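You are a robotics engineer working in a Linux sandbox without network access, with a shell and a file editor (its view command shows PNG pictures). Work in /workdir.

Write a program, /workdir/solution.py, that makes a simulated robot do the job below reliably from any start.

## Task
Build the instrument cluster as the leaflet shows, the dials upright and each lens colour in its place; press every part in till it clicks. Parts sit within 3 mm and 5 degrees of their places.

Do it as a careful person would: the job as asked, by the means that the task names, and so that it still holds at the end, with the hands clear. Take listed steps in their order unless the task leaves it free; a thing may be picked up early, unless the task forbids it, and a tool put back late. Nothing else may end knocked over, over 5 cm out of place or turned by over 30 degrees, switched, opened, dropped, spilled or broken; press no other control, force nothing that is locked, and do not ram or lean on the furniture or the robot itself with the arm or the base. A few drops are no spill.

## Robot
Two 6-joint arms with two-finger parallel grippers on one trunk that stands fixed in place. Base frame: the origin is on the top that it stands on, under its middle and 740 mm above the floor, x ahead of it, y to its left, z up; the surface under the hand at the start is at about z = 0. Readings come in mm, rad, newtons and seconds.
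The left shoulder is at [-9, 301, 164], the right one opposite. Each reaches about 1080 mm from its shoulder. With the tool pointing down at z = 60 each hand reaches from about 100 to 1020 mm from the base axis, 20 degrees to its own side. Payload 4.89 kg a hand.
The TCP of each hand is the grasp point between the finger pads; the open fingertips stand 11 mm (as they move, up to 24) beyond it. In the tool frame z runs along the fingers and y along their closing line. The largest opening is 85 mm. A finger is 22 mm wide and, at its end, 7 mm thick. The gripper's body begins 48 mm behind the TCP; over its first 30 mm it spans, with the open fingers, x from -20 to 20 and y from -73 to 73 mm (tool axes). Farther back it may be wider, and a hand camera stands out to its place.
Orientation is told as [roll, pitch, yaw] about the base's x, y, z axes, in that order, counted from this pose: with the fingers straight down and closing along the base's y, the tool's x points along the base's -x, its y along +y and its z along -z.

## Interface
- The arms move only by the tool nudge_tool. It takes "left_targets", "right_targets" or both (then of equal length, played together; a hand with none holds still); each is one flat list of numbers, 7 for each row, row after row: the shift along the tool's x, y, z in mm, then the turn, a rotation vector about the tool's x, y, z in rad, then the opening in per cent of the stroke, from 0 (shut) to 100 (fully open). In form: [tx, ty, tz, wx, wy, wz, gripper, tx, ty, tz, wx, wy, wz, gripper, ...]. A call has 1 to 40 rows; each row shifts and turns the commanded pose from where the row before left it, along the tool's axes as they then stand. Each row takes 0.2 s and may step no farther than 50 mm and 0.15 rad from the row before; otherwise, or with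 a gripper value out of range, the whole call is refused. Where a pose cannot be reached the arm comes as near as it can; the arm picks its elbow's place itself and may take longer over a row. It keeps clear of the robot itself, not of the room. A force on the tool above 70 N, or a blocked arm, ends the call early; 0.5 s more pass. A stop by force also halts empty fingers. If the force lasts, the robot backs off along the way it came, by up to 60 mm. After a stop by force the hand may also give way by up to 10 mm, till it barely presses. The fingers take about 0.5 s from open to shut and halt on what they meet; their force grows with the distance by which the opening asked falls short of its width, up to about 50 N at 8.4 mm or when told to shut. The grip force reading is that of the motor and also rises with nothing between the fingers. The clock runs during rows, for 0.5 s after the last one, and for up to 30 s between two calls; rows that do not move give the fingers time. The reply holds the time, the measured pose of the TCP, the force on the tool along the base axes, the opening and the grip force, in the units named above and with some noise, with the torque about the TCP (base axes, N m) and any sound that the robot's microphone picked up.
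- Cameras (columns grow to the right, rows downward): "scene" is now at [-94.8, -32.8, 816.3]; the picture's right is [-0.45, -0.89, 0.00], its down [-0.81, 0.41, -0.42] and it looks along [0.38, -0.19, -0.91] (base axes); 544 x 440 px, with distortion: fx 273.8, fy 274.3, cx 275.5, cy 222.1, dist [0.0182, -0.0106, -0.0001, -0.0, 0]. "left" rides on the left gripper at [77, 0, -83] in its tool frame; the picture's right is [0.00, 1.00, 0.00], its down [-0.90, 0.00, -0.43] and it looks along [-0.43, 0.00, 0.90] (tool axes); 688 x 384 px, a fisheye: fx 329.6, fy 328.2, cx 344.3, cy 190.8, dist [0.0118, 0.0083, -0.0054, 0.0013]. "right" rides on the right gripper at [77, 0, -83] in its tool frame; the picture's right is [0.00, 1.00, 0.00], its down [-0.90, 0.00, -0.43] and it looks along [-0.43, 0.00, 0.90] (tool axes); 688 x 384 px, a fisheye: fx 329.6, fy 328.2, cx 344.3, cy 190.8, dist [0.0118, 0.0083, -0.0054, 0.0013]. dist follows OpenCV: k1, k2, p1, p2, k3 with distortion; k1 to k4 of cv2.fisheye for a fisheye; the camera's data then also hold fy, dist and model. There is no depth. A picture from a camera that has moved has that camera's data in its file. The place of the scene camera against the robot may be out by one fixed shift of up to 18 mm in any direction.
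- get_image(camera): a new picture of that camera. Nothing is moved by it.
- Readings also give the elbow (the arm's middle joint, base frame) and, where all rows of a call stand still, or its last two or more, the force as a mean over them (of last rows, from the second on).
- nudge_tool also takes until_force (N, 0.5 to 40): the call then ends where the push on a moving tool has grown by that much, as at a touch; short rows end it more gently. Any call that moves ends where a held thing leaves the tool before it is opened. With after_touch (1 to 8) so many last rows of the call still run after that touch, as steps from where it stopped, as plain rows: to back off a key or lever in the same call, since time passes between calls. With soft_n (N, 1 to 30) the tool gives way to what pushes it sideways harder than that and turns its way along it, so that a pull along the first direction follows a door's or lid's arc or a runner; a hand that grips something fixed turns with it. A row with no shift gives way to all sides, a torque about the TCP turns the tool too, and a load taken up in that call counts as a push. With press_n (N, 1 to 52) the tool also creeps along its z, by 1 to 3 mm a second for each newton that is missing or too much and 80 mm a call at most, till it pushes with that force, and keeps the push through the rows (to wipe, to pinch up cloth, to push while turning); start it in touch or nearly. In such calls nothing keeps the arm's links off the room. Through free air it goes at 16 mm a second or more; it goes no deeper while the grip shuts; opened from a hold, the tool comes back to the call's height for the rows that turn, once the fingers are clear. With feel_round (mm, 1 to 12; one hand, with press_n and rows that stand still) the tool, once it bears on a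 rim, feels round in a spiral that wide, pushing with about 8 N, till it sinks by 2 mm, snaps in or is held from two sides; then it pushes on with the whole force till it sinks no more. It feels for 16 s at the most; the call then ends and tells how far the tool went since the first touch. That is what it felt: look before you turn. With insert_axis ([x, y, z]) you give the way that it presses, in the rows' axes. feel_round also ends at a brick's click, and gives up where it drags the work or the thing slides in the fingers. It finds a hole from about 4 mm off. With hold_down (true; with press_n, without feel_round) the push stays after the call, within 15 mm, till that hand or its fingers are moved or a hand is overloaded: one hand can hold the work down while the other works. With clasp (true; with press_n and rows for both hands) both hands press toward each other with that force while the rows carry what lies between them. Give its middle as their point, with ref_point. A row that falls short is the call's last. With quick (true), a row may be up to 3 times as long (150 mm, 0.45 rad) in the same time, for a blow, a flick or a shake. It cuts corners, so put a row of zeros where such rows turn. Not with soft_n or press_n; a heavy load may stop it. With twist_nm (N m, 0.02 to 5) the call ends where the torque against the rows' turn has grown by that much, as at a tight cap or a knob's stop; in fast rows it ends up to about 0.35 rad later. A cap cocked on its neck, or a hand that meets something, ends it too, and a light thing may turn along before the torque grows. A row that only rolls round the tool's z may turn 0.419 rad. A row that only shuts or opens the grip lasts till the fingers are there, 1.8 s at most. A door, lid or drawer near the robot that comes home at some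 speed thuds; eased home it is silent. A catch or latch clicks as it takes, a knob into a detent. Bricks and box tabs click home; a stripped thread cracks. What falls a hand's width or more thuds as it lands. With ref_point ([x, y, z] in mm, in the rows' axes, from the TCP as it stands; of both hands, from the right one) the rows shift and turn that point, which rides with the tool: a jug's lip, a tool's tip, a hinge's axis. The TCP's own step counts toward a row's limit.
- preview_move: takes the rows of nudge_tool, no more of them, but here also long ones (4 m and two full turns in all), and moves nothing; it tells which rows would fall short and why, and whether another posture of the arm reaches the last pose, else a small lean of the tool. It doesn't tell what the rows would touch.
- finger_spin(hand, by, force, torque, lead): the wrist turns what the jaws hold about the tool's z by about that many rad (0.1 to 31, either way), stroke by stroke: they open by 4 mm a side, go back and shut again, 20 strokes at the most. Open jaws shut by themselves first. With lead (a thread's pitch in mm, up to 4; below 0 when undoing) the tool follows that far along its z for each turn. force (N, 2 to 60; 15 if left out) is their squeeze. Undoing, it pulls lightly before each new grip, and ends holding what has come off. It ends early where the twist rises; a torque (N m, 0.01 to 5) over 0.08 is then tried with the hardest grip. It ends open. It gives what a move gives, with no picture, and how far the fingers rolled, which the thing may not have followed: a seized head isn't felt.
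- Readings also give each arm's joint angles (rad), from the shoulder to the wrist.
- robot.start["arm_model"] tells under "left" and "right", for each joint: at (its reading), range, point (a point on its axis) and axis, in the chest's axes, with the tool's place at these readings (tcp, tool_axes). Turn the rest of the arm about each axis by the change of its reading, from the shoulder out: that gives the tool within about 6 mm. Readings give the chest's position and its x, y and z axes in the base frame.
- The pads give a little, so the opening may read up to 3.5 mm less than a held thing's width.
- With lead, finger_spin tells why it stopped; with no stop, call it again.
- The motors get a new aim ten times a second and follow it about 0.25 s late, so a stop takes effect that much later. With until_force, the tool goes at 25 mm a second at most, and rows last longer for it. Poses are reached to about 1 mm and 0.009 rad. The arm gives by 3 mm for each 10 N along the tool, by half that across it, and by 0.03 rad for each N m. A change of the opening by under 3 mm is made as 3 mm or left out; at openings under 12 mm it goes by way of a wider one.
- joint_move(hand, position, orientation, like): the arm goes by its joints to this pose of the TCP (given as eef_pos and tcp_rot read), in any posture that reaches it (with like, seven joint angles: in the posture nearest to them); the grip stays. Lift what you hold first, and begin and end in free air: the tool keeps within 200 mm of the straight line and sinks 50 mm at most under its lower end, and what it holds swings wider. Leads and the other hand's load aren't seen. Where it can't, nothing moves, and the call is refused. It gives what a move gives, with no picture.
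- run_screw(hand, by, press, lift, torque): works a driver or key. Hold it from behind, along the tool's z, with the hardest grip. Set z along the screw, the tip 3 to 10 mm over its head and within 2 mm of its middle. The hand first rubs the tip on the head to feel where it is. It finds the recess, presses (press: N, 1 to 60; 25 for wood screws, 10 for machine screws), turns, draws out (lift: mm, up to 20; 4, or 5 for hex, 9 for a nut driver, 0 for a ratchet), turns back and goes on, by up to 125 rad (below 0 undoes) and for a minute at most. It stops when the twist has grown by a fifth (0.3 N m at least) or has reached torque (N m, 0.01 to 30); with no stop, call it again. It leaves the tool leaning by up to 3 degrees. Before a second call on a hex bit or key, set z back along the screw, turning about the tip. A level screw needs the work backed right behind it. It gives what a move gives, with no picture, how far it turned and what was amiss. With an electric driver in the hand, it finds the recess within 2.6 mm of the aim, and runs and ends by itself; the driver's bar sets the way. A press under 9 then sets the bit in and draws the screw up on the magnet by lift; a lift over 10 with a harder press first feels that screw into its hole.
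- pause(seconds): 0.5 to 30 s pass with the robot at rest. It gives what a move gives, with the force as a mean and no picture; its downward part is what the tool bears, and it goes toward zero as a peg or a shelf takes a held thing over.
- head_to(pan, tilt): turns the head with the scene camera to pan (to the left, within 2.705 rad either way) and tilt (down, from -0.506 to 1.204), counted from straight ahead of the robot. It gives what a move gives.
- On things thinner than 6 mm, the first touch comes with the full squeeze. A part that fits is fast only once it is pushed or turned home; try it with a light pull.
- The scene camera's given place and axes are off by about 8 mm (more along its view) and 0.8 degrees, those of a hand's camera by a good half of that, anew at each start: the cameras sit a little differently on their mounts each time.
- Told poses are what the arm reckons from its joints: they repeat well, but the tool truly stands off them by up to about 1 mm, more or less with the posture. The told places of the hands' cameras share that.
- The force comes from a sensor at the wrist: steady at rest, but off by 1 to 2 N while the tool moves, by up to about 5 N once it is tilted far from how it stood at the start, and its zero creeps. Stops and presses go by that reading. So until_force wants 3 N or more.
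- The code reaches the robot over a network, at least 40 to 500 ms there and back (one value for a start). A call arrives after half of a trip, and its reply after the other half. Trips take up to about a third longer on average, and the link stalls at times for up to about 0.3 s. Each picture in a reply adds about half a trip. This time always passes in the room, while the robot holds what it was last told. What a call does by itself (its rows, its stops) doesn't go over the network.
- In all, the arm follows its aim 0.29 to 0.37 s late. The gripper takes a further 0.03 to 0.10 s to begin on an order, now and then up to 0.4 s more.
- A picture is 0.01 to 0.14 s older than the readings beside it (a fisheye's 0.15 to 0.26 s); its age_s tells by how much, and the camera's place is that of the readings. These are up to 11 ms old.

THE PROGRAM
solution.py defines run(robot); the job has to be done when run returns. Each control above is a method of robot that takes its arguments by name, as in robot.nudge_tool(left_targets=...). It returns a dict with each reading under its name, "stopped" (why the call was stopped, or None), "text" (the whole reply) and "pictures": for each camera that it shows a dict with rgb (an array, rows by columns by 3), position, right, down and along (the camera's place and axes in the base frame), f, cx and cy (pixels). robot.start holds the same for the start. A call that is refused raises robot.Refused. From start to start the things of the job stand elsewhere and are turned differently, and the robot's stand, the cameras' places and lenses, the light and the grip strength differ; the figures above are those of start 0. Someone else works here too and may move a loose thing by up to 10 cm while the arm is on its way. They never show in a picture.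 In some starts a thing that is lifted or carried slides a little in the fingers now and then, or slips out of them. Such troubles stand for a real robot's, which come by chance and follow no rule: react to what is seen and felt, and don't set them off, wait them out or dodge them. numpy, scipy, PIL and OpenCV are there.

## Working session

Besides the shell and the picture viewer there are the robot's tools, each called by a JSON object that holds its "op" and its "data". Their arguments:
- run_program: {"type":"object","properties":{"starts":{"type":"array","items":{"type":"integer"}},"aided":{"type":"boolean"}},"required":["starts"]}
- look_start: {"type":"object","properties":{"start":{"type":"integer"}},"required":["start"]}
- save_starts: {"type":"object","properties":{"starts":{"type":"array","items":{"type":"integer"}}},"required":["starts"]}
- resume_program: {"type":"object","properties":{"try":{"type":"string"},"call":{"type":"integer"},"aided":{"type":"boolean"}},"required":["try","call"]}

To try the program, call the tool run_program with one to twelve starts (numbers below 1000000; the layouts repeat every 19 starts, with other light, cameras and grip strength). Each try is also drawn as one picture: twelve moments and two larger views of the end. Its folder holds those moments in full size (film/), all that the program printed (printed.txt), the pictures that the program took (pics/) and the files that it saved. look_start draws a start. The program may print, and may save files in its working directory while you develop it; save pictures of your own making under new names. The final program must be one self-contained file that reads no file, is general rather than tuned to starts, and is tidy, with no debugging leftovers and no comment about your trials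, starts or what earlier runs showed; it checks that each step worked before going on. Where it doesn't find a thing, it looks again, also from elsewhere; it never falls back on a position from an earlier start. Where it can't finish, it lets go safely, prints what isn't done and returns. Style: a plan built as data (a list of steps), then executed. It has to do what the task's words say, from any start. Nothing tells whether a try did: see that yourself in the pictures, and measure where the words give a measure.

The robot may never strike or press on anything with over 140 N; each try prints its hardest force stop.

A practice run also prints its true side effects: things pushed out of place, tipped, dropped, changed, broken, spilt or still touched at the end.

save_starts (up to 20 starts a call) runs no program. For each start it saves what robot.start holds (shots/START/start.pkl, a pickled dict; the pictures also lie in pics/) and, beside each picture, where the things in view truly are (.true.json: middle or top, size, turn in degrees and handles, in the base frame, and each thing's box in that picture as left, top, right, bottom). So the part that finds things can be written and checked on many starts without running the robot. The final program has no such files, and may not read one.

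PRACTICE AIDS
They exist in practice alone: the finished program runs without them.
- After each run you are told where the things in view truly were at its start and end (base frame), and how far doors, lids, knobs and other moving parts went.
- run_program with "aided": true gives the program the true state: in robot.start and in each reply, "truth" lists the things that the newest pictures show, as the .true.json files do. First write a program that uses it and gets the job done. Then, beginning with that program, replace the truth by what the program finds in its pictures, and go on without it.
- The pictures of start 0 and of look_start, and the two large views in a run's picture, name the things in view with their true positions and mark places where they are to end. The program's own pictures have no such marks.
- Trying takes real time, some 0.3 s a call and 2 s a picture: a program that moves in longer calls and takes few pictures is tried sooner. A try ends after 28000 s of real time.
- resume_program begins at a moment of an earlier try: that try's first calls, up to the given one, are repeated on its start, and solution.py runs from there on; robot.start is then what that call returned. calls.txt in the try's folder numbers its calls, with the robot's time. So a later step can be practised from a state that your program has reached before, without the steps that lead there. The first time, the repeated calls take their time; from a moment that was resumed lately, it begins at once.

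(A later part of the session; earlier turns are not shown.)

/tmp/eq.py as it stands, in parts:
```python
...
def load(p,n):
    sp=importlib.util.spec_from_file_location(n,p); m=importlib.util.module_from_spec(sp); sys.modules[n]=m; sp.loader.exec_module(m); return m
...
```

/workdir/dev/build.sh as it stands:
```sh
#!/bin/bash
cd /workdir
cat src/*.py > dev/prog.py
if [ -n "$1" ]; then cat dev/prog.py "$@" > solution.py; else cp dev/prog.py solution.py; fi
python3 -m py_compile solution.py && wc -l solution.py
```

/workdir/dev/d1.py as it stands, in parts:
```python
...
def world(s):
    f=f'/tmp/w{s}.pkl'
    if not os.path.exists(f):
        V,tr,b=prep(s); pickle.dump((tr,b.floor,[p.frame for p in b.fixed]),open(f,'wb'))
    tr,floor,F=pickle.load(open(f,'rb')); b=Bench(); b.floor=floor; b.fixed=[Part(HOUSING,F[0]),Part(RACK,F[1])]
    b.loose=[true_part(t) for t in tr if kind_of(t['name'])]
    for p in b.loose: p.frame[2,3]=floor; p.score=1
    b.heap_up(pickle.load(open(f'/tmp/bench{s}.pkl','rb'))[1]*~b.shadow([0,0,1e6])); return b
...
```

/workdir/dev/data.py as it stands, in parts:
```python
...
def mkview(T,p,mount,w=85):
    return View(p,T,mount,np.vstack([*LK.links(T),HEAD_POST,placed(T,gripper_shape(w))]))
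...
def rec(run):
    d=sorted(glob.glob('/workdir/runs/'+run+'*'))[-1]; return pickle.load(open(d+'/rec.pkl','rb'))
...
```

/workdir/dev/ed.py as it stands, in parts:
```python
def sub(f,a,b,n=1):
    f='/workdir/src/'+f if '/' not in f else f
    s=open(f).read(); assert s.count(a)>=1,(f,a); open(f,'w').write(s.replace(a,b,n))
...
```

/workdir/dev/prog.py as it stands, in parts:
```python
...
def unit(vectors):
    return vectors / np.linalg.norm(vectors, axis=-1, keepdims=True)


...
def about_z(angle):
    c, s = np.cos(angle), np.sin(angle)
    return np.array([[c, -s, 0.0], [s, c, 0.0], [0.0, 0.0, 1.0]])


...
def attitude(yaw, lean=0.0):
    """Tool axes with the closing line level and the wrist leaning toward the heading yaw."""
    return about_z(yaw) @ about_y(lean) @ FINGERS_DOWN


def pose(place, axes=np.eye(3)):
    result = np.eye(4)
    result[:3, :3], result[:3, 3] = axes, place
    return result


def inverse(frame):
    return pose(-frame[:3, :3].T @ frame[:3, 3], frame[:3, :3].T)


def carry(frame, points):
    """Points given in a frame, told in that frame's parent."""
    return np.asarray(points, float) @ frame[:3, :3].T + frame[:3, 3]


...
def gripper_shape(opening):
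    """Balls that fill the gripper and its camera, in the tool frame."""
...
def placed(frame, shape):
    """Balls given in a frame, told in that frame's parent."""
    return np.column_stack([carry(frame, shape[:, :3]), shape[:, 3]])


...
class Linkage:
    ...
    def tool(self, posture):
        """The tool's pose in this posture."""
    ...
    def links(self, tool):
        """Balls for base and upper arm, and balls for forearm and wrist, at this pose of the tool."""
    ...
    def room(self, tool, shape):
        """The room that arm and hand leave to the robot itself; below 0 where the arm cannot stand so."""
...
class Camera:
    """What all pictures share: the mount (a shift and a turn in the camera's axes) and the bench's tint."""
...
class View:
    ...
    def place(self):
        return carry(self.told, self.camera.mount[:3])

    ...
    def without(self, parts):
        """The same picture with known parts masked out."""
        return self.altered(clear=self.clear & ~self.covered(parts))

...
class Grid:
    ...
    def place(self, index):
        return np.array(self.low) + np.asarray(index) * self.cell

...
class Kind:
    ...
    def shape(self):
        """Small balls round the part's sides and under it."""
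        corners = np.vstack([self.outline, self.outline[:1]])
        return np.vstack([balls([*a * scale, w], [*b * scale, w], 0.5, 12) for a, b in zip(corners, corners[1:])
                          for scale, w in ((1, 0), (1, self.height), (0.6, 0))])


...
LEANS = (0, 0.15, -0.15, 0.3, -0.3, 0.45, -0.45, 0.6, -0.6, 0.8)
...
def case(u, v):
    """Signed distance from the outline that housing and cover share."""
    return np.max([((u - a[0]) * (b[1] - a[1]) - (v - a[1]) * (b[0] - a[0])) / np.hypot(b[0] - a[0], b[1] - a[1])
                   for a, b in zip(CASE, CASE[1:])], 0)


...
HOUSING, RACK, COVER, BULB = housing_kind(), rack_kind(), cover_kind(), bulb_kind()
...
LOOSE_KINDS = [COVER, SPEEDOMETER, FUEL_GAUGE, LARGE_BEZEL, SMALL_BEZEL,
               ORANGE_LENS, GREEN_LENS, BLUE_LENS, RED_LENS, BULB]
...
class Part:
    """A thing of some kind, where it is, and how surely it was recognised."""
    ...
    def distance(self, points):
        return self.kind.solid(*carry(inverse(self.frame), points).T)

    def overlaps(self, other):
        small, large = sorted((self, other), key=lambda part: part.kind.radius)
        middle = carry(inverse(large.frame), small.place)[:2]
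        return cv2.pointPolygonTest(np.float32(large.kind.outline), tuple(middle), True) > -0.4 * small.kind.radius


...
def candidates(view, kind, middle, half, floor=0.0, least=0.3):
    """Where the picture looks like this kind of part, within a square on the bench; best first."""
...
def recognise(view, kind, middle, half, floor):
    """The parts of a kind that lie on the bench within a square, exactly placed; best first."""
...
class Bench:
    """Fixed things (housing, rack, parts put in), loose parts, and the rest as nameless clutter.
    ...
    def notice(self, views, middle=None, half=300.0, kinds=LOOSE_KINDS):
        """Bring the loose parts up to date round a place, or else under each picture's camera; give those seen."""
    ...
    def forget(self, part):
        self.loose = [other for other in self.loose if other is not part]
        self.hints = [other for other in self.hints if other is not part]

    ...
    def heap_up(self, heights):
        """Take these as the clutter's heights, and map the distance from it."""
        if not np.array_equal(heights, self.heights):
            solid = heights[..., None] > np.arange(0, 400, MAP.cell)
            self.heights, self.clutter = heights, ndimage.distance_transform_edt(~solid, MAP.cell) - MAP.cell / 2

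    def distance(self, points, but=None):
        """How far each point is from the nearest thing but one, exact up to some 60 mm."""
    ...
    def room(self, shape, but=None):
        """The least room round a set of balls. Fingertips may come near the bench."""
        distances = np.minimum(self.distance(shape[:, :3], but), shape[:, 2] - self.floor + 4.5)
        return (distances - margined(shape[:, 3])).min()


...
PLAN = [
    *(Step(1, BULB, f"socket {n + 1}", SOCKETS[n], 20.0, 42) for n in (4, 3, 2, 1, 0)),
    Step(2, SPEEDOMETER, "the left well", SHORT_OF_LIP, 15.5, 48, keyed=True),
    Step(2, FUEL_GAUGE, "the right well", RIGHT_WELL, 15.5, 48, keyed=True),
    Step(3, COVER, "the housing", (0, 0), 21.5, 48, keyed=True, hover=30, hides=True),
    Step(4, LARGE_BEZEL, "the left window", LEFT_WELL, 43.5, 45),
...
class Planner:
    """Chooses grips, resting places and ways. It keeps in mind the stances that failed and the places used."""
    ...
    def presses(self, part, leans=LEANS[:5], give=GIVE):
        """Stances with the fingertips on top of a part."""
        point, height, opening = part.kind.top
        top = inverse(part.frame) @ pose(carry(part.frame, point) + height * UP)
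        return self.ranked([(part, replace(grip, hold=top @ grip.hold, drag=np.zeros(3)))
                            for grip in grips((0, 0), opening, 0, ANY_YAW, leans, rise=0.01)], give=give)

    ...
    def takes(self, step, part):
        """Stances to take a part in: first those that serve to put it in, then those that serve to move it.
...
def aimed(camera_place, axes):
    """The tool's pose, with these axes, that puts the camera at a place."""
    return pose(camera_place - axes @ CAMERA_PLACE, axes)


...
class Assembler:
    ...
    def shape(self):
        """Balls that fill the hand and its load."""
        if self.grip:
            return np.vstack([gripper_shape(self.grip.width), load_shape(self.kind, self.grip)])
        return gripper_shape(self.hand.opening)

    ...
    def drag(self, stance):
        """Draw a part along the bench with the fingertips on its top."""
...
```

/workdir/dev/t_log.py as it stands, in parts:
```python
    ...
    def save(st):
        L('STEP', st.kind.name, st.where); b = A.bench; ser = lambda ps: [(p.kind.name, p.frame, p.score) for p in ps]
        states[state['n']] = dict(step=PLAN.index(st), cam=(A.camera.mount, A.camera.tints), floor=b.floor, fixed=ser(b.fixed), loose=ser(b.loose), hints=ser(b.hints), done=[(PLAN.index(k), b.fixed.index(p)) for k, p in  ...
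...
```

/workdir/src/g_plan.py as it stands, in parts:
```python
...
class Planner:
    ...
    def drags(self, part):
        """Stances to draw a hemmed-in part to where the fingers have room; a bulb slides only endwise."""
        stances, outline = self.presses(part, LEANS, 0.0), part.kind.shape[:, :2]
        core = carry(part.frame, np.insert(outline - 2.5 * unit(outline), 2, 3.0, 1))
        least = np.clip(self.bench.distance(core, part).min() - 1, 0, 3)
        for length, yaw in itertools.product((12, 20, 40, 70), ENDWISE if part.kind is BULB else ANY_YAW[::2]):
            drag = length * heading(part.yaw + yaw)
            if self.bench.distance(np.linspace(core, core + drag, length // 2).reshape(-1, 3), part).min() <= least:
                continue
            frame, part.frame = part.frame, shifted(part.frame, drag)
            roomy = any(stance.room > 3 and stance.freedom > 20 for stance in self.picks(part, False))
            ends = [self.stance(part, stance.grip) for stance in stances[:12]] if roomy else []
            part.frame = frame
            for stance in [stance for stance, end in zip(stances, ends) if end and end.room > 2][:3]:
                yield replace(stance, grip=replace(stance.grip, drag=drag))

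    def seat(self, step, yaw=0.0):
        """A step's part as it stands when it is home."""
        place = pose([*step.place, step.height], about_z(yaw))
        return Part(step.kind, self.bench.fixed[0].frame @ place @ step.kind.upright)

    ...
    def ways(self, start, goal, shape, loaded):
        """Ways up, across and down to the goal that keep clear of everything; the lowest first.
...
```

```bash
cd /workdir; python3 - <<'E'
import pickle,numpy as np
from PIL import Image
W=Image.new('RGB',(688*2,384*2)); i=0
for run,lo,hi,ks in (('068_start161',506,545,(1,6)),('068_start164',320,378,(2,-3))):
    R=pickle.load(open(f'runs/{run}/rec.pkl','rb'))
    rs=[r for r in R if lo<r['n']<hi]
    print([r['n'] for r in rs])
    for k in ks:
        W.paste(Image.fromarray(np.uint8(rs[k]['pic']['rgb'])),((i%2)*688,(i//2)*384)); i+=1
W.save('pics/a.png')
E
sed -n 140,365p src/d_parts.py
```

```text
[511, 515, 519, 523, 527, 531, 535, 539, 543]
[323, 330, 334, 339, 343, 347, 351, 360, 368]
    name: str
    height: float
    outline: np.ndarray
    solid: callable
    patches: list
    rims: list
    level: float
    cell: float = 1.5
    turns: int = 1
    strictness: float = 1.0
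    needle: float = None
    grips: list = field(default_factory=list)
    top: tuple = None
    blocks: list = None
    profile: list = None
    waists: list = None
    lightness: float = 1.0
    colour: str = "not bench"
    mouth: float = None
    upright: np.ndarray = field(default_factory=lambda: np.eye(4))

    def radius(self):
        return np.linalg.norm(self.outline, axis=1).max()

    def skin(self):
        """Points on a round part."""
        rings = [np.insert(radius * circle(24), 2, height, 1) for radius, height, _ in self.profile]
        return carry(inverse(self.upright), np.vstack(rings))

    def shape(self):
        """Small balls round the part's sides and under it."""
        corners = np.vstack([self.outline, self.outline[:1]])
        return np.vstack([balls([*a * scale, w], [*b * scale, w], 0.5, 12) for a, b in zip(corners, corners[1:])
                          for scale, w in ((1, 0), (1, self.height), (0.6, 0))])


ANY_YAW = np.radians(np.arange(-180, 180, 15))
ENDWISE, CROSSWISE = np.array([0, np.pi]), np.array([-np.pi / 2, np.pi / 2])
LEANS = (0, 0.15, -0.15, 0.3, -0.3, 0.45, -0.45, 0.6, -0.6, 0.8)
FINE_LEANS = LEANS + (0.07, -0.07, 0.23, -0.23, 0.38, -0.38)
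FAR_LEANS = (0.95, 1.1)  # to reach under the overhang of the arm's base
SOCKETS = [(-31.0, 32.0 * k) for k in (2, 1, 0, -1, -2)]
LEFT_WELL, RIGHT_WELL = (16.0, 35.0), (16.0, -42.0)
WEB = (16.0, -6.35)
CASE = [(54, -57), (54, 57), (30.5, 79.8), (-39, 83.8), (-52, 74), (-52, -74), (-39, -83.8), (30.5, -79.8), (54, -57)]
TAPER = 0.0575


def case(u, v):
    """Signed distance from the outline that housing and cover share."""
    return np.max([((u - a[0]) * (b[1] - a[1]) - (v - a[1]) * (b[0] - a[0])) / np.hypot(b[0] - a[0], b[1] - a[1])
                   for a, b in zip(CASE, CASE[1:])], 0)


def to_sockets(u, v):
    """Distance from the nearest socket's middle."""
    return np.min([np.hypot(u - a, v - b) for a, b in SOCKETS], 0)


def to_windows(u, v):
    """Signed distance from the cover's two windows."""
    return np.minimum(np.hypot(u - LEFT_WELL[0], v - LEFT_WELL[1]) - 26,
                      np.hypot(u - RIGHT_WELL[0], v - RIGHT_WELL[1]) - 21)


def lens_kind(colour, contrast):
    """A lens is a coloured dome on a hollow stem."""
    return Kind(
        colour + " lens", 16, 11 * circle(12),
        solid=lambda u, v, w: prisms(w, (np.hypot(u, v) - 11, 16)),
        patches=[(colour, ring(0, 9)), ("not " + colour, ring(17, 20)), ("not " + colour, ring(14, 17))],
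        rims=[round_rim((0, 0), [(11, 5.5), (11, 12), (9.5, 15)], contrast)],
        level=12, top=((0, 0, 0), 16, 0), colour=colour, mouth=6.6,
        profile=[(0, 5.5, 0), (6.6, 5.5, 0.2), (6.6, 0, 1), (8.2, 0, 0.2), (8.2, 5.5, 0.1), (11, 5.5, 0.2),
                 (11, 13, 0.2), (0, 16, 0)],
        waists=[((0, 0, 9.5), 22)],
        grips=[*grips((0, 0), 22, 6.5, ANY_YAW, LEANS[:5], fits=True, rise=1.7),
               *grips((0, 0), 22, 2.5, ANY_YAW, LEANS[3:]),
               *grips((0, 0), 22, 2.5, ANY_YAW, FAR_LEANS, rise=-1.0),
               *grips((0, 0), 22, 8, ANY_YAW, FINE_LEANS, edge=True, rise=3.0)])


def dial_kind(name, radius, needle):
    """A dial has a key at twelve o'clock; its needle rests at a fixed angle from there."""
    beside_key = (ENDWISE[:, None] + np.radians(np.arange(-50, 51, 12.5))).ravel()
    return Kind(
        name, 26, (radius + 1) * circle(20),
        solid=lambda u, v, w: prisms(w, (np.hypot(u, v) - radius, 26), (box(u, v, 0, radius + 4, 4), 22)),
        patches=[("white", ring(0, radius - 6)), ("white", ring(radius - 5, radius - 2)),
                 ("not white", ring(radius + 1.5, radius + 4))],
        rims=[round_rim((0, 0), [(radius + 0.4, 25.3)], "paler", 48)],
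        level=26, top=((0, 0, 0), 26, 2 * radius - 18), needle=needle,
        profile=[(0, 0, 0), (radius, 0, 1), (radius, 26, 1), (0, 26, 0)],
        waists=[((0, 0, 13), 2 * radius)],
        grips=[*grips((0, 0), 2 * radius, 14, beside_key, LEANS[:3], fits=True),
               *grips((0, 0), 2 * radius, 8, beside_key, LEANS),
               *grips((0, 0), 2 * radius, 17, beside_key, LEANS)])


def bezel_kind(name, radius):
    """A bezel is a chrome ring on a narrower collar."""
    return Kind(
        name, 14, radius * circle(20),
        solid=lambda u, v, w: prisms(w, (np.hypot(u, v) - radius, 14)),
        patches=[("grey", ring(radius - 4.5, radius - 1)), ("not grey", ring(radius + 2, radius + 5)),
                 ("not white", ring(0, radius - 15))],
        rims=[round_rim((0, 0), [(radius + 0.1, 11.5)], "cooler", 48)],
        level=13, top=((0, 0, 0), 14, 2 * radius - 12),
        profile=[(radius - 6.6, 0.8, 1), (radius - 3.5, 0.4, 0.4), (radius - 3.5, 6, 0.2), (radius + 0.2, 6, 1),
                 (radius + 0.2, 11.5, 1), (radius - 3.2, 14, 0), (radius - 6.4, 11.7, 1)],
        waists=[((0, 0, 9), 2 * radius)],
        grips=[*grips((0, 0), 2 * radius, 6, ANY_YAW, LEANS[:3], fits=True, rise=1.0),
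               *grips((0, 0), 2 * radius, 2.5, ANY_YAW, LEANS[3:], rise=3.0)])


def bulb_kind():
    """A bulb lies on its side, so it is taken with the hand leaning far over its glass."""
    def plan(u, v):
        return np.minimum(box(u, v, -5, 12, 6), box(u, v, -12, 0, 4.4))

    def flanks(first, last, radius):
        section, line = [(radius * a, 6 + radius * b) for a, b in circle(24)], [(first, 0), (last, 0)]
        return [straight_rim(ends, section, "cooler", 1.5) for ends in (line, line[::-1])]

    low = functools.partial(grips, rise=2.0)
    by_pin = low((-9, 0), 10.5, 1.5, ENDWISE, FINE_LEANS, edge=True)
    clear_of_collar = [grip for grip in by_pin if grip.hold[0, 2] < 0.2]
    return Kind(
        "bulb", 12, rectangle(12, 6),
        solid=lambda u, v, w: np.hypot(np.maximum(np.abs(u) - 12, 0), np.maximum(np.hypot(v, w - 6) - 6, 0)),
        patches=[("white", lambda u, v: box(u, v, 0, 10, 4.5) <= 0),
                 ("grey", lambda u, v: box(u, v, -10.5, 0, 3) <= 0),
                 ("not grey", lambda u, v: band(plan(u, v), 2.5, 5))],
        rims=[*flanks(-3, 12, 6), *flanks(-12, -5, 3.9),
              straight_rim([(-1, -3), (-1, 3)], [(0, 11.8)], "cooler", 1.0),
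              straight_rim([(-12, 2.5), (-12, -2.5)], [(0, 3), (0, 9)], "cooler", 1.0)],
        level=6, cell=1.2, turns=16, top=((6, 0, 6), 6, 0), lightness=0.12,
        upright=pose([6, 0, 12], about_y(-np.pi / 2)),
        profile=[(0, 0, 0), (3.3, 0, 0), (4, 1, 0), (4, 8, 0), (6, 8, 0.3), (6, 12, 1), (6, 20, 0), (5.4, 22, 0),
                 (3.8, 23.2, 0), (0, 24, 0)],
        waists=[((7, 0, 6), 12), ((1, 0, 6), 12), ((-9, 0, 6), 9)],
        grips=[*low((4.2, 0), 12, 1.2, [0], [1.05], fits=True),
               *low((0, 0), 24, 1.5, CROSSWISE, LEANS[:7]),
               *low((0, 0), 24, 1.5, CROSSWISE, LEANS[7:], rise=0.7),
               *low((0, 0), 24, 1.5, CROSSWISE, FAR_LEANS, rise=-2.0),
               *low((0, 0), 24, 1.5, CROSSWISE, FINE_LEANS, edge=True),
               *low((5, 0), 12, 1.5, ENDWISE, LEANS),
               *low((8, 0), 12, 1.5, ENDWISE, FINE_LEANS, edge=True),
               *low((2, 0), 12, 1.5, ENDWISE, FINE_LEANS + FAR_LEANS, edge=True),
               *clear_of_collar])


def cover_kind():
    """The cover is taken by the web between its windows, or between a window and the wall."""
    def face(u, v):
        return (case(u, v) < -4) & (to_windows(u, v) > 3) & (to_sockets(u, v) > 11) & (u > -42)

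    return Kind(
        "cover", 40, np.array(CASE[:-1], float),
        solid=lambda u, v, w: prisms(w, (np.maximum(case(u, v), -to_windows(u, v)), 25.5), (box(u, v, 46, 55, 60), 40)),
        patches=[("dark", face), ("not dark", lambda u, v: to_windows(u, v) < -5),
                 ("not dark", lambda u, v: band(case(u, v), 12, 18)),
                 ("dark", lambda u, v: band(to_windows(u, v), 2, 7))],
        rims=[round_rim(LEFT_WELL, [(25.7, 24.5)], "cooler", hole=True),
              round_rim(RIGHT_WELL, [(20.7, 24.5)], "cooler", hole=True),
              straight_rim(CASE[1:], [(0, 0), (0, 24.5)], "cooler")],
        level=25, cell=4.0, turns=72, strictness=0.5, top=((*WEB, 0), 25, 0),
        grips=[*grips(WEB, 35.5, 20.5, ENDWISE, [0], fits=True),
               *grips(WEB, 35.5, 14, ENDWISE, LEANS),
               *grips((-29.8, 35), 44.4, 14, CROSSWISE, LEANS),
               *grips((-27, -42), 50.1, 14, CROSSWISE, LEANS),
               *grips((18, 69.5), 22, 14, ENDWISE - TAPER, LEANS),
               *grips((17.6, -70.2), 20.7, 14, ENDWISE + TAPER, LEANS)])


def housing_kind():
    """The white housing with its sockets and wells, bolted to the bench on a blue plate."""
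    def solid(u, v, w):
        outline, bolts = case(u, v), np.hypot(np.abs(u) - 34.3, np.abs(v) - 94.5) - 4
        wall, lip = np.maximum(outline, -7 - outline), np.abs(outline + 5) - 2
        return prisms(w, (box(u, v, -42, 42, 102), 10), (bolts, 14), (outline, 16), (wall, 22), (lip, 26),
                      (to_sockets(u, v) - 8, 27), (np.abs(to_windows(u, v) - 3.8) - 1.5, 23.5))

    plate_end = np.array([(42, 86), (42, 102), (-42, 102), (-42, 86)])
    return Kind(
        "housing", 27,
        np.array([(54, -58), (54, 58), (42, 69), (42, 102), (-42, 102), (-42, 82), (-52, 74),
                  (-52, -74), (-42, -82), (-42, -102), (42, -102), (42, -69)], float),
        solid=solid,
        patches=[("white", lambda u, v: (case(u, v) < -4) & (to_sockets(u, v) > 12)),
                 ("not white", lambda u, v: to_sockets(u, v) < 7),
                 ("not white", lambda u, v: band(case(u, v), 6, 12)),
                 ("steel blue", lambda u, v: (np.abs(u) < 26) & band(np.abs(v), 90, 99))],
        rims=[*(straight_rim(side, [(0.5, 9.2), (0.5, 21.7), (-4, 26)], "cooler") for side in (CASE[:2], CASE[4:6])),
              *(round_rim(middle, [(7.85, 15.6), (7.85, 26.7)], "darker", 16) for middle in SOCKETS),
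              *(straight_rim(side * plate_end, [(-0.3, 0), (-0.3, 9.2)], "cooler") for side in (1, -1))],
        level=22, cell=3.0, turns=72,
        blocks=[(np.array(CASE[:-1], float), 24), (rectangle(42, 102), 10)])


def rack_kind():
    """The wooden strip before the housing, which is only in the way."""
    return Kind(
        "rack", 16, rectangle(11, 100),
        solid=lambda u, v, w: prisms(w, (box(u, v, -11, 11, 100), 16)),
        patches=[("wood", lambda u, v: box(u, v, -10, 10, 95) <= 0),
                 ("not wood", lambda u, v: band(box(u, v, -11, 11, 95), 2, 8))],
        rims=[*(straight_rim(side * np.array([(11, -88), (11, 88)]), [(0, 15)], "lighter") for side in (1, -1)),
              round_rim((0, 0), [(4.8, 15)], "lighter", 16, hole=True)],
        level=15, cell=2.0, turns=72)


HOUSING, RACK, COVER, BULB = housing_kind(), rack_kind(), cover_kind(), bulb_kind()
SPEEDOMETER = dial_kind("speedometer", 27.5, needle=np.radians(125))
FUEL_GAUGE = dial_kind("fuel gauge", 22.5, needle=np.radians(65.5))
LARGE_BEZEL, SMALL_BEZEL = bezel_kind("large bezel", 29), bezel_kind("small bezel", 24)
ORANGE_LENS, GREEN_LENS = lens_kind("orange", "warmer"), lens_kind("green", "greener")
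BLUE_LENS, RED_LENS = lens_kind("blue", "cooler"), lens_kind("red", "redder")
LOOSE_KINDS = [COVER, SPEEDOMETER, FUEL_GAUGE, LARGE_BEZEL, SMALL_BEZEL,
               ORANGE_LENS, GREEN_LENS, BLUE_LENS, RED_LENS, BULB]
KINDS = {kind.name: kind for kind in LOOSE_KINDS}
```

View /workdir/pics/a.png

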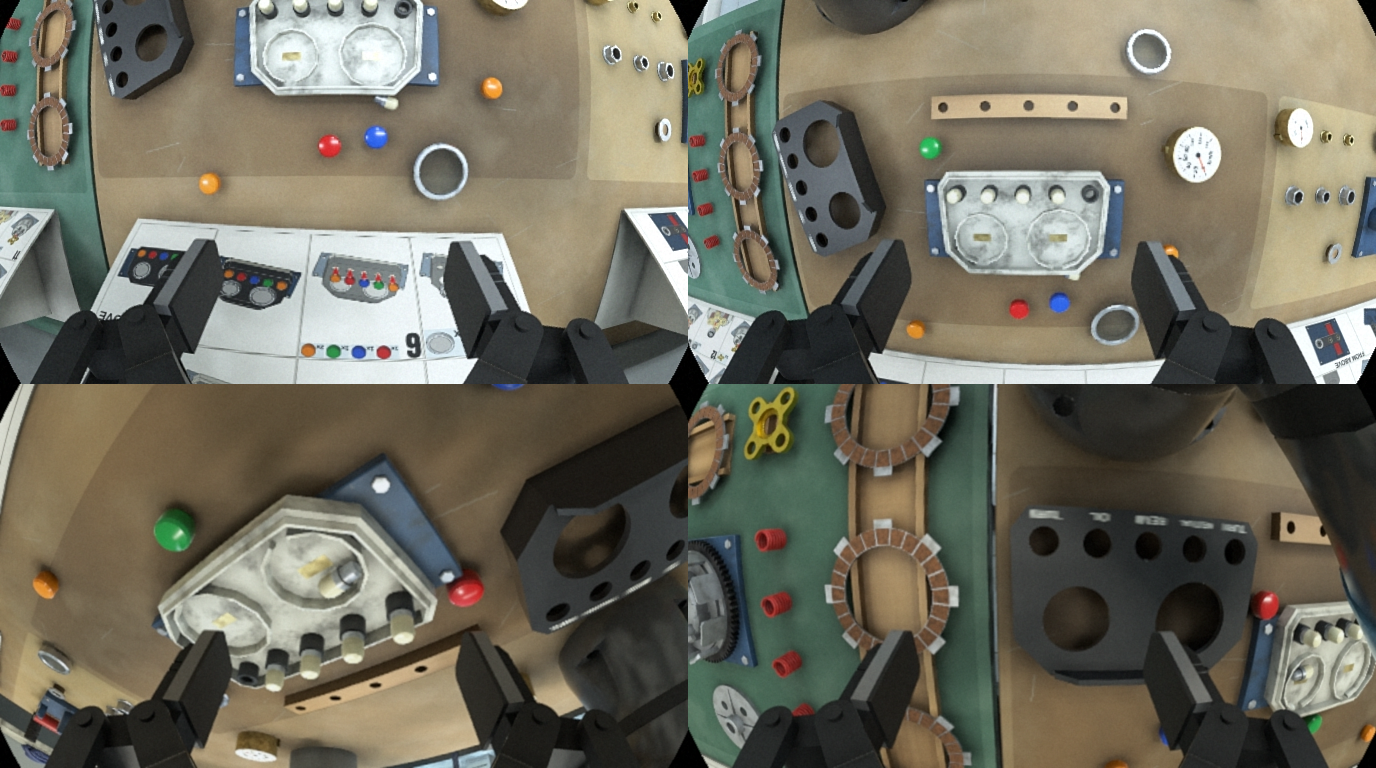

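```bash
cd /workdir; dev/build.sh; cd dev; cat d1.py | head -30; cat > q1.py <<'E'
from data import *
K={k.name:k for k in LOOSE_KINDS+[HOUSING,RACK]}
def load(run,n):
    d=glob.glob('/workdir/runs/'+run)[0]; S=pickle.load(open(d+'/states.pkl','rb'))[n]; R=pickle.load(open(d+'/rec.pkl','rb'))
    b=Bench(); de=lambda ps:[Part(K[n],f,sc) for n,f,sc in ps]; b.floor=S['floor']; b.fixed,b.loose,b.hints=de(S['fixed']),de(S['loose']),de(S['hints']); b.heap_up(S['heights'].astype(float))
    cam=Camera(); cam.mount,cam.tints=S['cam']; return b,cam,R,S
D = lambda u: '%s az%d lean%.2f w%d fit%d edge%d room%.1f free%d' % (str(u.part.place.round().astype(int)) + ('' if u.grip.drag is None else ' DRAG%s' % u.grip.drag.round()), np.degrees(np.arctan2(u.tool[1, 1], u.tool[0, 1])) - 90, u.grip.lean, u.grip.width, u.grip.fits, u.grip.edge, u.room, u.freedom)
if __name__=='__main__':
    b,cam,R,S=load('068_start161',506)
    print([(p.place.round(),round(p.score,2)) for p in b.loose+b.hints if p.kind is BULB])
    V=[mkview(r['tool'],r['pic'],cam) for r in R if 506<r['n']<545]
    b.notice(V); print([(p.place.round(),round(np.degrees(p.yaw)),round(p.score,2)) for p in b.loose+b.hints if p.kind is BULB])
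    at=np.array([398,-206,1.])
    for v in V: print([(p.place.round(),round(p.score,2)) for p in candidates(v,BULB,at,20,b.floor,.1)],[(round(p.score,2)) for p in recognise(v,BULB,at,20,b.floor)],[(round(p.score,2)) for p in recognise(v.without(b.fixed[:1]),BULB,at,20,b.floor)])
    p=Part(BULB,pose(at,about_z(np.radians(72))),1.0); b.loose=[x for x in b.loose if x.kind is not BULB]+[p]; P=Planner(LK,b)
    for u in itertools.islice(P.takes(PLAN[4],p),8): print(D(u))
    b,cam,R,S=load('068_start164',max(n for n in pickle.load(open('/workdir/runs/068_start164/states.pkl','rb')) if n<242))
    p=Part(BULB,pose([294.6,-255,16.6],about_z(np.radians(96))),1.0); b.loose=[x for x in b.loose if x.kind is not BULB]+[p]; P=Planner(LK,b)
    print(b.fixed[0].place)
    for u in itertools.islice(P.takes(PLAN[4],p),12): print(D(u))
E
python3 q1.py
```

```text
2033 solution.py
"""dry run of the planner on true layouts"""
from data import *
import time
from multiprocessing import Pool
cv2.setNumThreads(1)
def world(s):
    f=f'/tmp/w{s}.pkl'
    if not os.path.exists(f):
        V,tr,b=prep(s); pickle.dump((tr,b.floor,[p.frame for p in b.fixed]),open(f,'wb'))
    tr,floor,F=pickle.load(open(f,'rb')); b=Bench(); b.floor=floor; b.fixed=[Part(HOUSING,F[0]),Part(RACK,F[1])]
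    b.loose=[true_part(t) for t in tr if kind_of(t['name'])]
    for p in b.loose: p.frame[2,3]=floor; p.score=1
    b.heap_up(pickle.load(open(f'/tmp/bench{s}.pkl','rb'))[1]*~b.shadow([0,0,1e6])); return b
def one(s):
    b=world(s); pl=Planner(LK,b); at=aimed(np.r_[300,-250,330.],attitude(0,.25)); out=[]; t0=time.time()
    H=[]
    def go(goal,shape,loaded=False):
        a=at
        if loaded:
            outward=(placed(a,shape)[:,:3]-LK.shoulder)*[1,1,0]; d=np.linalg.norm(outward,axis=1); lack=106-d.min()
            if lack>0: a=shifted(a,2*UP+lack*outward[d.argmin()]/d.min())
        w=next(pl.ways(a,goal,shape,loaded),None)
        if w and loaded: H.extend((placed(t,shape)[:,2]-shape[:,3]).min() for t in w[1:-2])
        return w is not None
    for st in PLAN:
        parts=[p for p in b.loose if p.kind is st.kind]; part=parts[0]; tag=st.kind.name[:3]
        for k in range(4):
            for t in itertools.islice(pl.takes(st,part),25):
                lp=t.lookout
                if b.room(placed(lp,gripper_shape(70.)))>=3 and go(lp,gripper_shape(70.)): break
[]
[(array([ 398., -206.,    1.]), 74, np.float64(0.78)), (array([314.,  76.,   1.]), 177, np.float64(0.4)), (array([303., 201.,   1.]), 97, np.float64(0.44)), (array([399., 187.,   1.]), 174, np.float64(0.43)), (array([409., 200.,   1.]), 108, np.float64(0.42))]
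[(array([ 399., -205.,    1.]), np.float64(0.6)), (array([ 383., -191.,    1.]), np.float64(0.31))] [] []
[(array([ 398., -206.,    1.]), np.float64(0.65)), (array([ 380., -190.,    1.]), np.float64(0.28))] [np.float64(0.55)] [np.float64(0.78)]
[(array([ 398., -208.,    1.]), np.float64(0.67)), (array([ 379., -196.,    1.]), np.float64(0.27))] [np.float64(0.57)] [np.float64(0.66)]
[(array([ 396., -215.,    1.]), np.float64(0.32)), (array([ 384., -195.,    1.]), np.float64(0.18)), (array([ 398., -187.,    1.]), np.float64(0.12)), (array([ 413., -195.,    1.]), np.float64(0.12))] [] []
[(array([ 408., -205.,    1.]), np.float64(0.17)), (array([ 385., -200.,    1.]), np.float64(0.16)), (array([ 379., -225.,    1.]), np.float64(0.12)), (array([ 392., -215.,    1.]), np.float64(0.12)), (array([ 405., -225.,    1.]), np.float64(0.12))] [] []
[(array([ 402., -206.,    1.]), np.float64(0.38)), (array([ 385., -190.,    1.]), np.float64(0.27))] [] []
[(array([ 397., -199.,    1.]), np.float64(0.54)), (array([ 396., -218.,    1.]), np.float64(0.34)), (array([ 381., -193.,    1.]), np.float64(0.26))] [] []
[(array([ 398., -194.,    1.]), np.float64(0.49))] [] []
[(array([ 379., -225.,    1.]), np.float64(0.12)), (array([ 379., -208.,    1.]), np.float64(0.12)), (array([ 379., -191.,    1.]), np.float64(0.12)), (array([ 393., -218.,    1.]), np.float64(0.12)), (array([ 393., -201.,    1.]), np.float64(0.12)), (array([ 402., -187.,    1.]), np.float64(0.12)), (array([ 408., -209.,    1.]), np.float64(0.12)), (array([ 413., -225.,    1.]), np.float64(0.12)), (array([ 416., -195.,    1.]), np.float64(0.12))] [] []
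[ 288.30399294 -204.8597194     0.40857793]
[ 295 -255   17] az-264 lean0.60 w10 fit0 edge1 room0.4 free40
[ 295 -255   17] az-84 lean-0.60 w10 fit0 edge1 room0.4 free40
[ 295 -255   17] az-264 lean0.80 w10 fit0 edge1 room0.0 free40
```

```bash
cd /workdir/dev; cat > q2.py <<'E'
from q1 import *
b,cam,R,S=load('068_start161',506); at=np.array([398,-206,1.])
part=Part(BULB,pose(at,about_z(np.radians(74))),1.0); b.loose=[x for x in b.loose if x.kind is not BULB]+[part]; P=Planner(LK,b)
st=P.presses(part,LEANS,0.0); print(len(st),[D(u) for u in st[:3]])
outline=part.kind.shape[:,:2]; core=carry(part.frame, np.insert(outline - 2.5 * unit(outline), 2, 3.0, 1)); print(b.distance(core,part).round(1))
E
python3 q2.py; cat mc.py
```

```text
110 ['[ 398 -206    1] DRAG[0. 0. 0.] az15 lean-0.15 w0 fit0 edge0 room5.0 free40', '[ 398 -206    1] DRAG[0. 0. 0.] az0 lean-0.15 w0 fit0 edge0 room4.5 free40', '[ 398 -206    1] DRAG[0. 0. 0.] az30 lean-0.15 w0 fit0 edge0 room4.4 free40']
[13.5  8.7  4.9 13.5  8.7  4.9  9.9  5.1  4.9  3.1  1.6  0.   4.9  3.1
  1.6  0.   5.1  5.   2.3  0.   3.5  8.1  0.   3.5  8.1  2.3  7.1  8.1
  9.1 10.6 13.5  8.1  9.1 10.6 13.5  7.1  7.2  9.9]
"""planner reach for parts moved by 50..100 mm"""
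from d1 import *
def trial(a):
    s,seed=a; rng=np.random.default_rng(seed); b=world(s); pl=Planner(LK,b); at=aimed(np.r_[300,-250,330.],attitude(0,.25))
    k=rng.integers(len(PLAN)); st=PLAN[k]
    for e in PLAN[:k]:
        ps=[p for p in b.loose if p.kind is e.kind]
        if ps: b.forget(ps[rng.integers(len(ps))])
        b.fixed.append(pl.seat(e))
    ps=[p for p in b.loose if p.kind is st.kind]
    if not ps: return None
    part=ps[0]; b.forget(part); f0=part.frame
    for _ in range(100):
        part.frame=pose(f0[:3,3]+rng.uniform(50,100)*heading(rng.uniform(0,6.3)),about_z(rng.uniform(0,6.3) if st.kind is BULB else part.yaw))
        pts=carry(part.frame,st.kind.shape[:,:3])
        if b.distance(pts).min()>4 and np.hypot(*(pts[:,:2]-LK.shoulder[:2]).T).min()>80 and np.hypot(*pts[:,:2].T).min()>56 and not any(part.overlaps(o) for o in b.loose+b.fixed) and part.place[0]>-60: break
    else: return None
    b.loose.append(part); rb=apart(part.place,LK.shoulder)
    for t in itertools.islice(pl.takes(st,part),40):
        lp=t.lookout
        if b.room(placed(lp,gripper_shape(70.)))>=3 and b.room(LK.links(lp)[1])>=3 and next(pl.ways(at,lp,gripper_shape(70.),False),None):
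            if t.freedom<10 or t.room<1: print('WEAK',s,seed,st.kind.name,part.place[:2].round(),'r%d lean%.2f w%d room%.1f free%d'%(rb,t.grip.lean,t.grip.width,t.room,t.freedom),'drag' if t.grip.drag is not None else '',flush=True); return 1
            return 0
    print('NONE',s,seed,st.kind.name,part.place[:2].round(),'r%d'%rb,flush=True); return 2
if __name__=='__main__':
    R=Pool(4).map(trial,[(38+i%19,i) for i in range(int(sys.argv[1]),int(sys.argv[2]))],4); print([R.count(k) for k in (0,1,2,None)])
```

```bash
cd /workdir/dev; python3 - <<'E'
from ed import *
sub('g_plan.py','''        least = np.clip(self.bench.distance(core, part).min() - 1, 0, 3)
''','',1)
sub('g_plan.py','''            if self.bench.distance(np.linspace(core, core + drag, length // 2).reshape(-1, 3), part).min() <= least:
                continue
''','''            distances = self.bench.distance(np.linspace(core, core + drag, length // 2).reshape(-1, 3), part)
            squeezes = np.maximum(3 - distances, 0).reshape(length // 2, -1).sum(1)
            if squeezes.max() > squeezes[0] + 1:
                continue
''',1)
E
cd ..; dev/build.sh; cd dev; python3 q1.py | tail -12; cat > mc2.py <<'E'
"""planner reach for parts that fell and lie right against something, or inside the housing"""
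from d1 import *
def trial(a):
    s,seed=a; rng=np.random.default_rng(seed); b=world(s); pl=Planner(LK,b); at=aimed(np.r_[300,-250,330.],attitude(0,.25))
    inside=sys.argv[3]=='in'; k=rng.integers(5 if inside else len(PLAN)); st=PLAN[k]
    for e in PLAN[:k]:
        ps=[p for p in b.loose if p.kind is e.kind]
        if ps: b.forget(ps[rng.integers(len(ps))])
        b.fixed.append(pl.seat(e))
    ps=[p for p in b.loose if p.kind is st.kind]
    if not ps: return None
    part=ps[0]; b.forget(part); H=b.fixed[0]
    for _ in range(3000):
        if inside: part.frame=pose(H.place+[rng.uniform(-45,50),rng.uniform(-80,80),16.2],about_z(rng.uniform(0,6.3)))
        else: part.frame=pose(H.place+[rng.uniform(-160,130),rng.uniform(-170,170),0],about_z(rng.uniform(0,6.3)))
        o=np.vstack([st.kind.shape[:,:2],st.kind.shape[:,:2]*.3]); pts=carry(part.frame,np.insert(o,2,6.,1)); d=b.distance(pts).min()
        if (0<d if inside else 0<d<1.5) and not any(part.overlaps(o) for o in b.loose+b.fixed[inside:]) and (not inside or case(*carry(inverse(H.frame),pts)[:,:2].T).max()<-5): break
    else: return None
    b.loose.append(part); rel=(part.place-H.place)[:2].round()
    for t in itertools.islice(pl.takes(st,part),40):
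        lp=t.lookout
        if b.room(placed(lp,gripper_shape(70.)))>=3 and b.room(LK.links(lp)[1])>=3 and next(pl.ways(at,lp,gripper_shape(70.),False),None):
            if t.freedom<10 or t.room<1: print('WEAK',s,seed,st.kind.name,rel,'yaw%d lean%.2f w%d room%.1f free%d'%(np.degrees(part.yaw),t.grip.lean,t.grip.width,t.room,t.freedom),'drag' if t.grip.drag is not None else '',flush=True); return 1
            return 0 if t.grip.drag is None else 3
    print('NONE',s,seed,st.kind.name,rel,'yaw%d'%np.degrees(part.yaw),flush=True); return 2
if __name__=='__main__':
    R=Pool(4).map(trial,[(38+i%19,i) for i in range(int(sys.argv[1]),int(sys.argv[2]))],4); print('grip,drag,weak,none',[R.count(k) for k in (0,3,1,2,None)])
E
time python3 mc2.py 0 120 out; time python3 mc2.py 0 40 in
```

```text
2034 solution.py
[ 398 -206    1] DRAG[ 4. 11.  0.] az15 lean-0.15 w0 fit0 edge0 room5.0 free40
[ 398 -206    1] DRAG[ 4. 11.  0.] az30 lean-0.15 w0 fit0 edge0 room4.6 free40
[ 398 -206    1] DRAG[ 4. 11.  0.] az0 lean-0.30 w0 fit0 edge0 room4.8 free40
[ 398 -206    1] DRAG[ 6. 19.  0.] az15 lean-0.15 w0 fit0 edge0 room5.0 free40
[ 398 -206    1] DRAG[ 6. 19.  0.] az30 lean-0.15 w0 fit0 edge0 room4.6 free40
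[ 398 -206    1] DRAG[ 6. 19.  0.] az0 lean-0.30 w0 fit0 edge0 room4.8 free40
[ 398 -206    1] DRAG[12. 38.  0.] az15 lean-0.15 w0 fit0 edge0 room5.0 free40
[ 398 -206    1] DRAG[12. 38.  0.] az30 lean-0.15 w0 fit0 edge0 room4.6 free40
[ 288.30399294 -204.8597194     0.40857793]
[ 295 -255   17] az-264 lean0.60 w10 fit0 edge1 room0.4 free40
[ 295 -255   17] az-84 lean-0.60 w10 fit0 edge1 room0.4 free40
[ 295 -255   17] az-264 lean0.80 w10 fit0 edge1 room0.0 free40
WEAK 46 27 bulb [-65.  -5.] yaw-39 lean0.00 w12 room-0.3 free40 
NONE 49 30 bulb [-92. -61.] yaw66
WEAK 47 47 bulb [89.  4.] yaw64 lean0.30 w24 room0.5 free40 
WEAK 38 57 bulb [-24. 116.] yaw122 lean0.00 w12 room1.0 free40 
NONE 43 81 bulb [-112. -129.] yaw111
NONE 50 107 bulb [ -29. -120.] yaw20
WEAK 56 113 bulb [ -16. -112.] yaw16 lean0.00 w24 room0.9 free40 
NONE 39 115 small bezel [-80. -47.] yaw142
NONE 40 78 green lens [67. -9.] yaw46
grip,drag,weak,none [105, 6, 4, 5, 0]
WEAK 43 5 bulb [ -9. -15.] yaw16 lean0.60 w12 room-0.4 free40 
WEAK 38 0 bulb [-17. -12.] yaw10 lean1.10 w24 room-0.2 free40 
NONE 39 1 bulb [-16.  -7.] yaw48
WEAK 53 15 bulb [28. 45.] yaw130 lean0.60 w24 room0.6 free40 
NONE 39 20 bulb [-27. -47.] yaw179
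NONE 41 3 bulb [20. 51.] yaw154
WEAK 55 17 bulb [ -8. -11.] yaw-139 lean1.10 w24 room0.0 free40 
NONE 45 26 bulb [ 15. -53.] yaw-159
WEAK 41 22 bulb [ 4. 27.] yaw149 lean-0.60 w10 room-0.3 free40 
NONE 46 27 bulb [-15. -61.] yaw116
NONE 51 32 bulb [ 26. -53.] yaw67
WEAK 55 36 bulb [-14. -15.] yaw-122 lean0.00 w10 room-0.2 free40 
NONE 52 33 bulb [-21.  14.] yaw129
WEAK 54 35 bulb [-19.  55.] yaw72 lean0.45 w10 room-0.2 free40 
grip,drag,weak,none [26, 0, 7, 7, 0]
real	1m40.019s
user	2m54.965s
sys	0m6.054s

real	0m24.901s
user	0m44.833s
sys	0m2.010s
```

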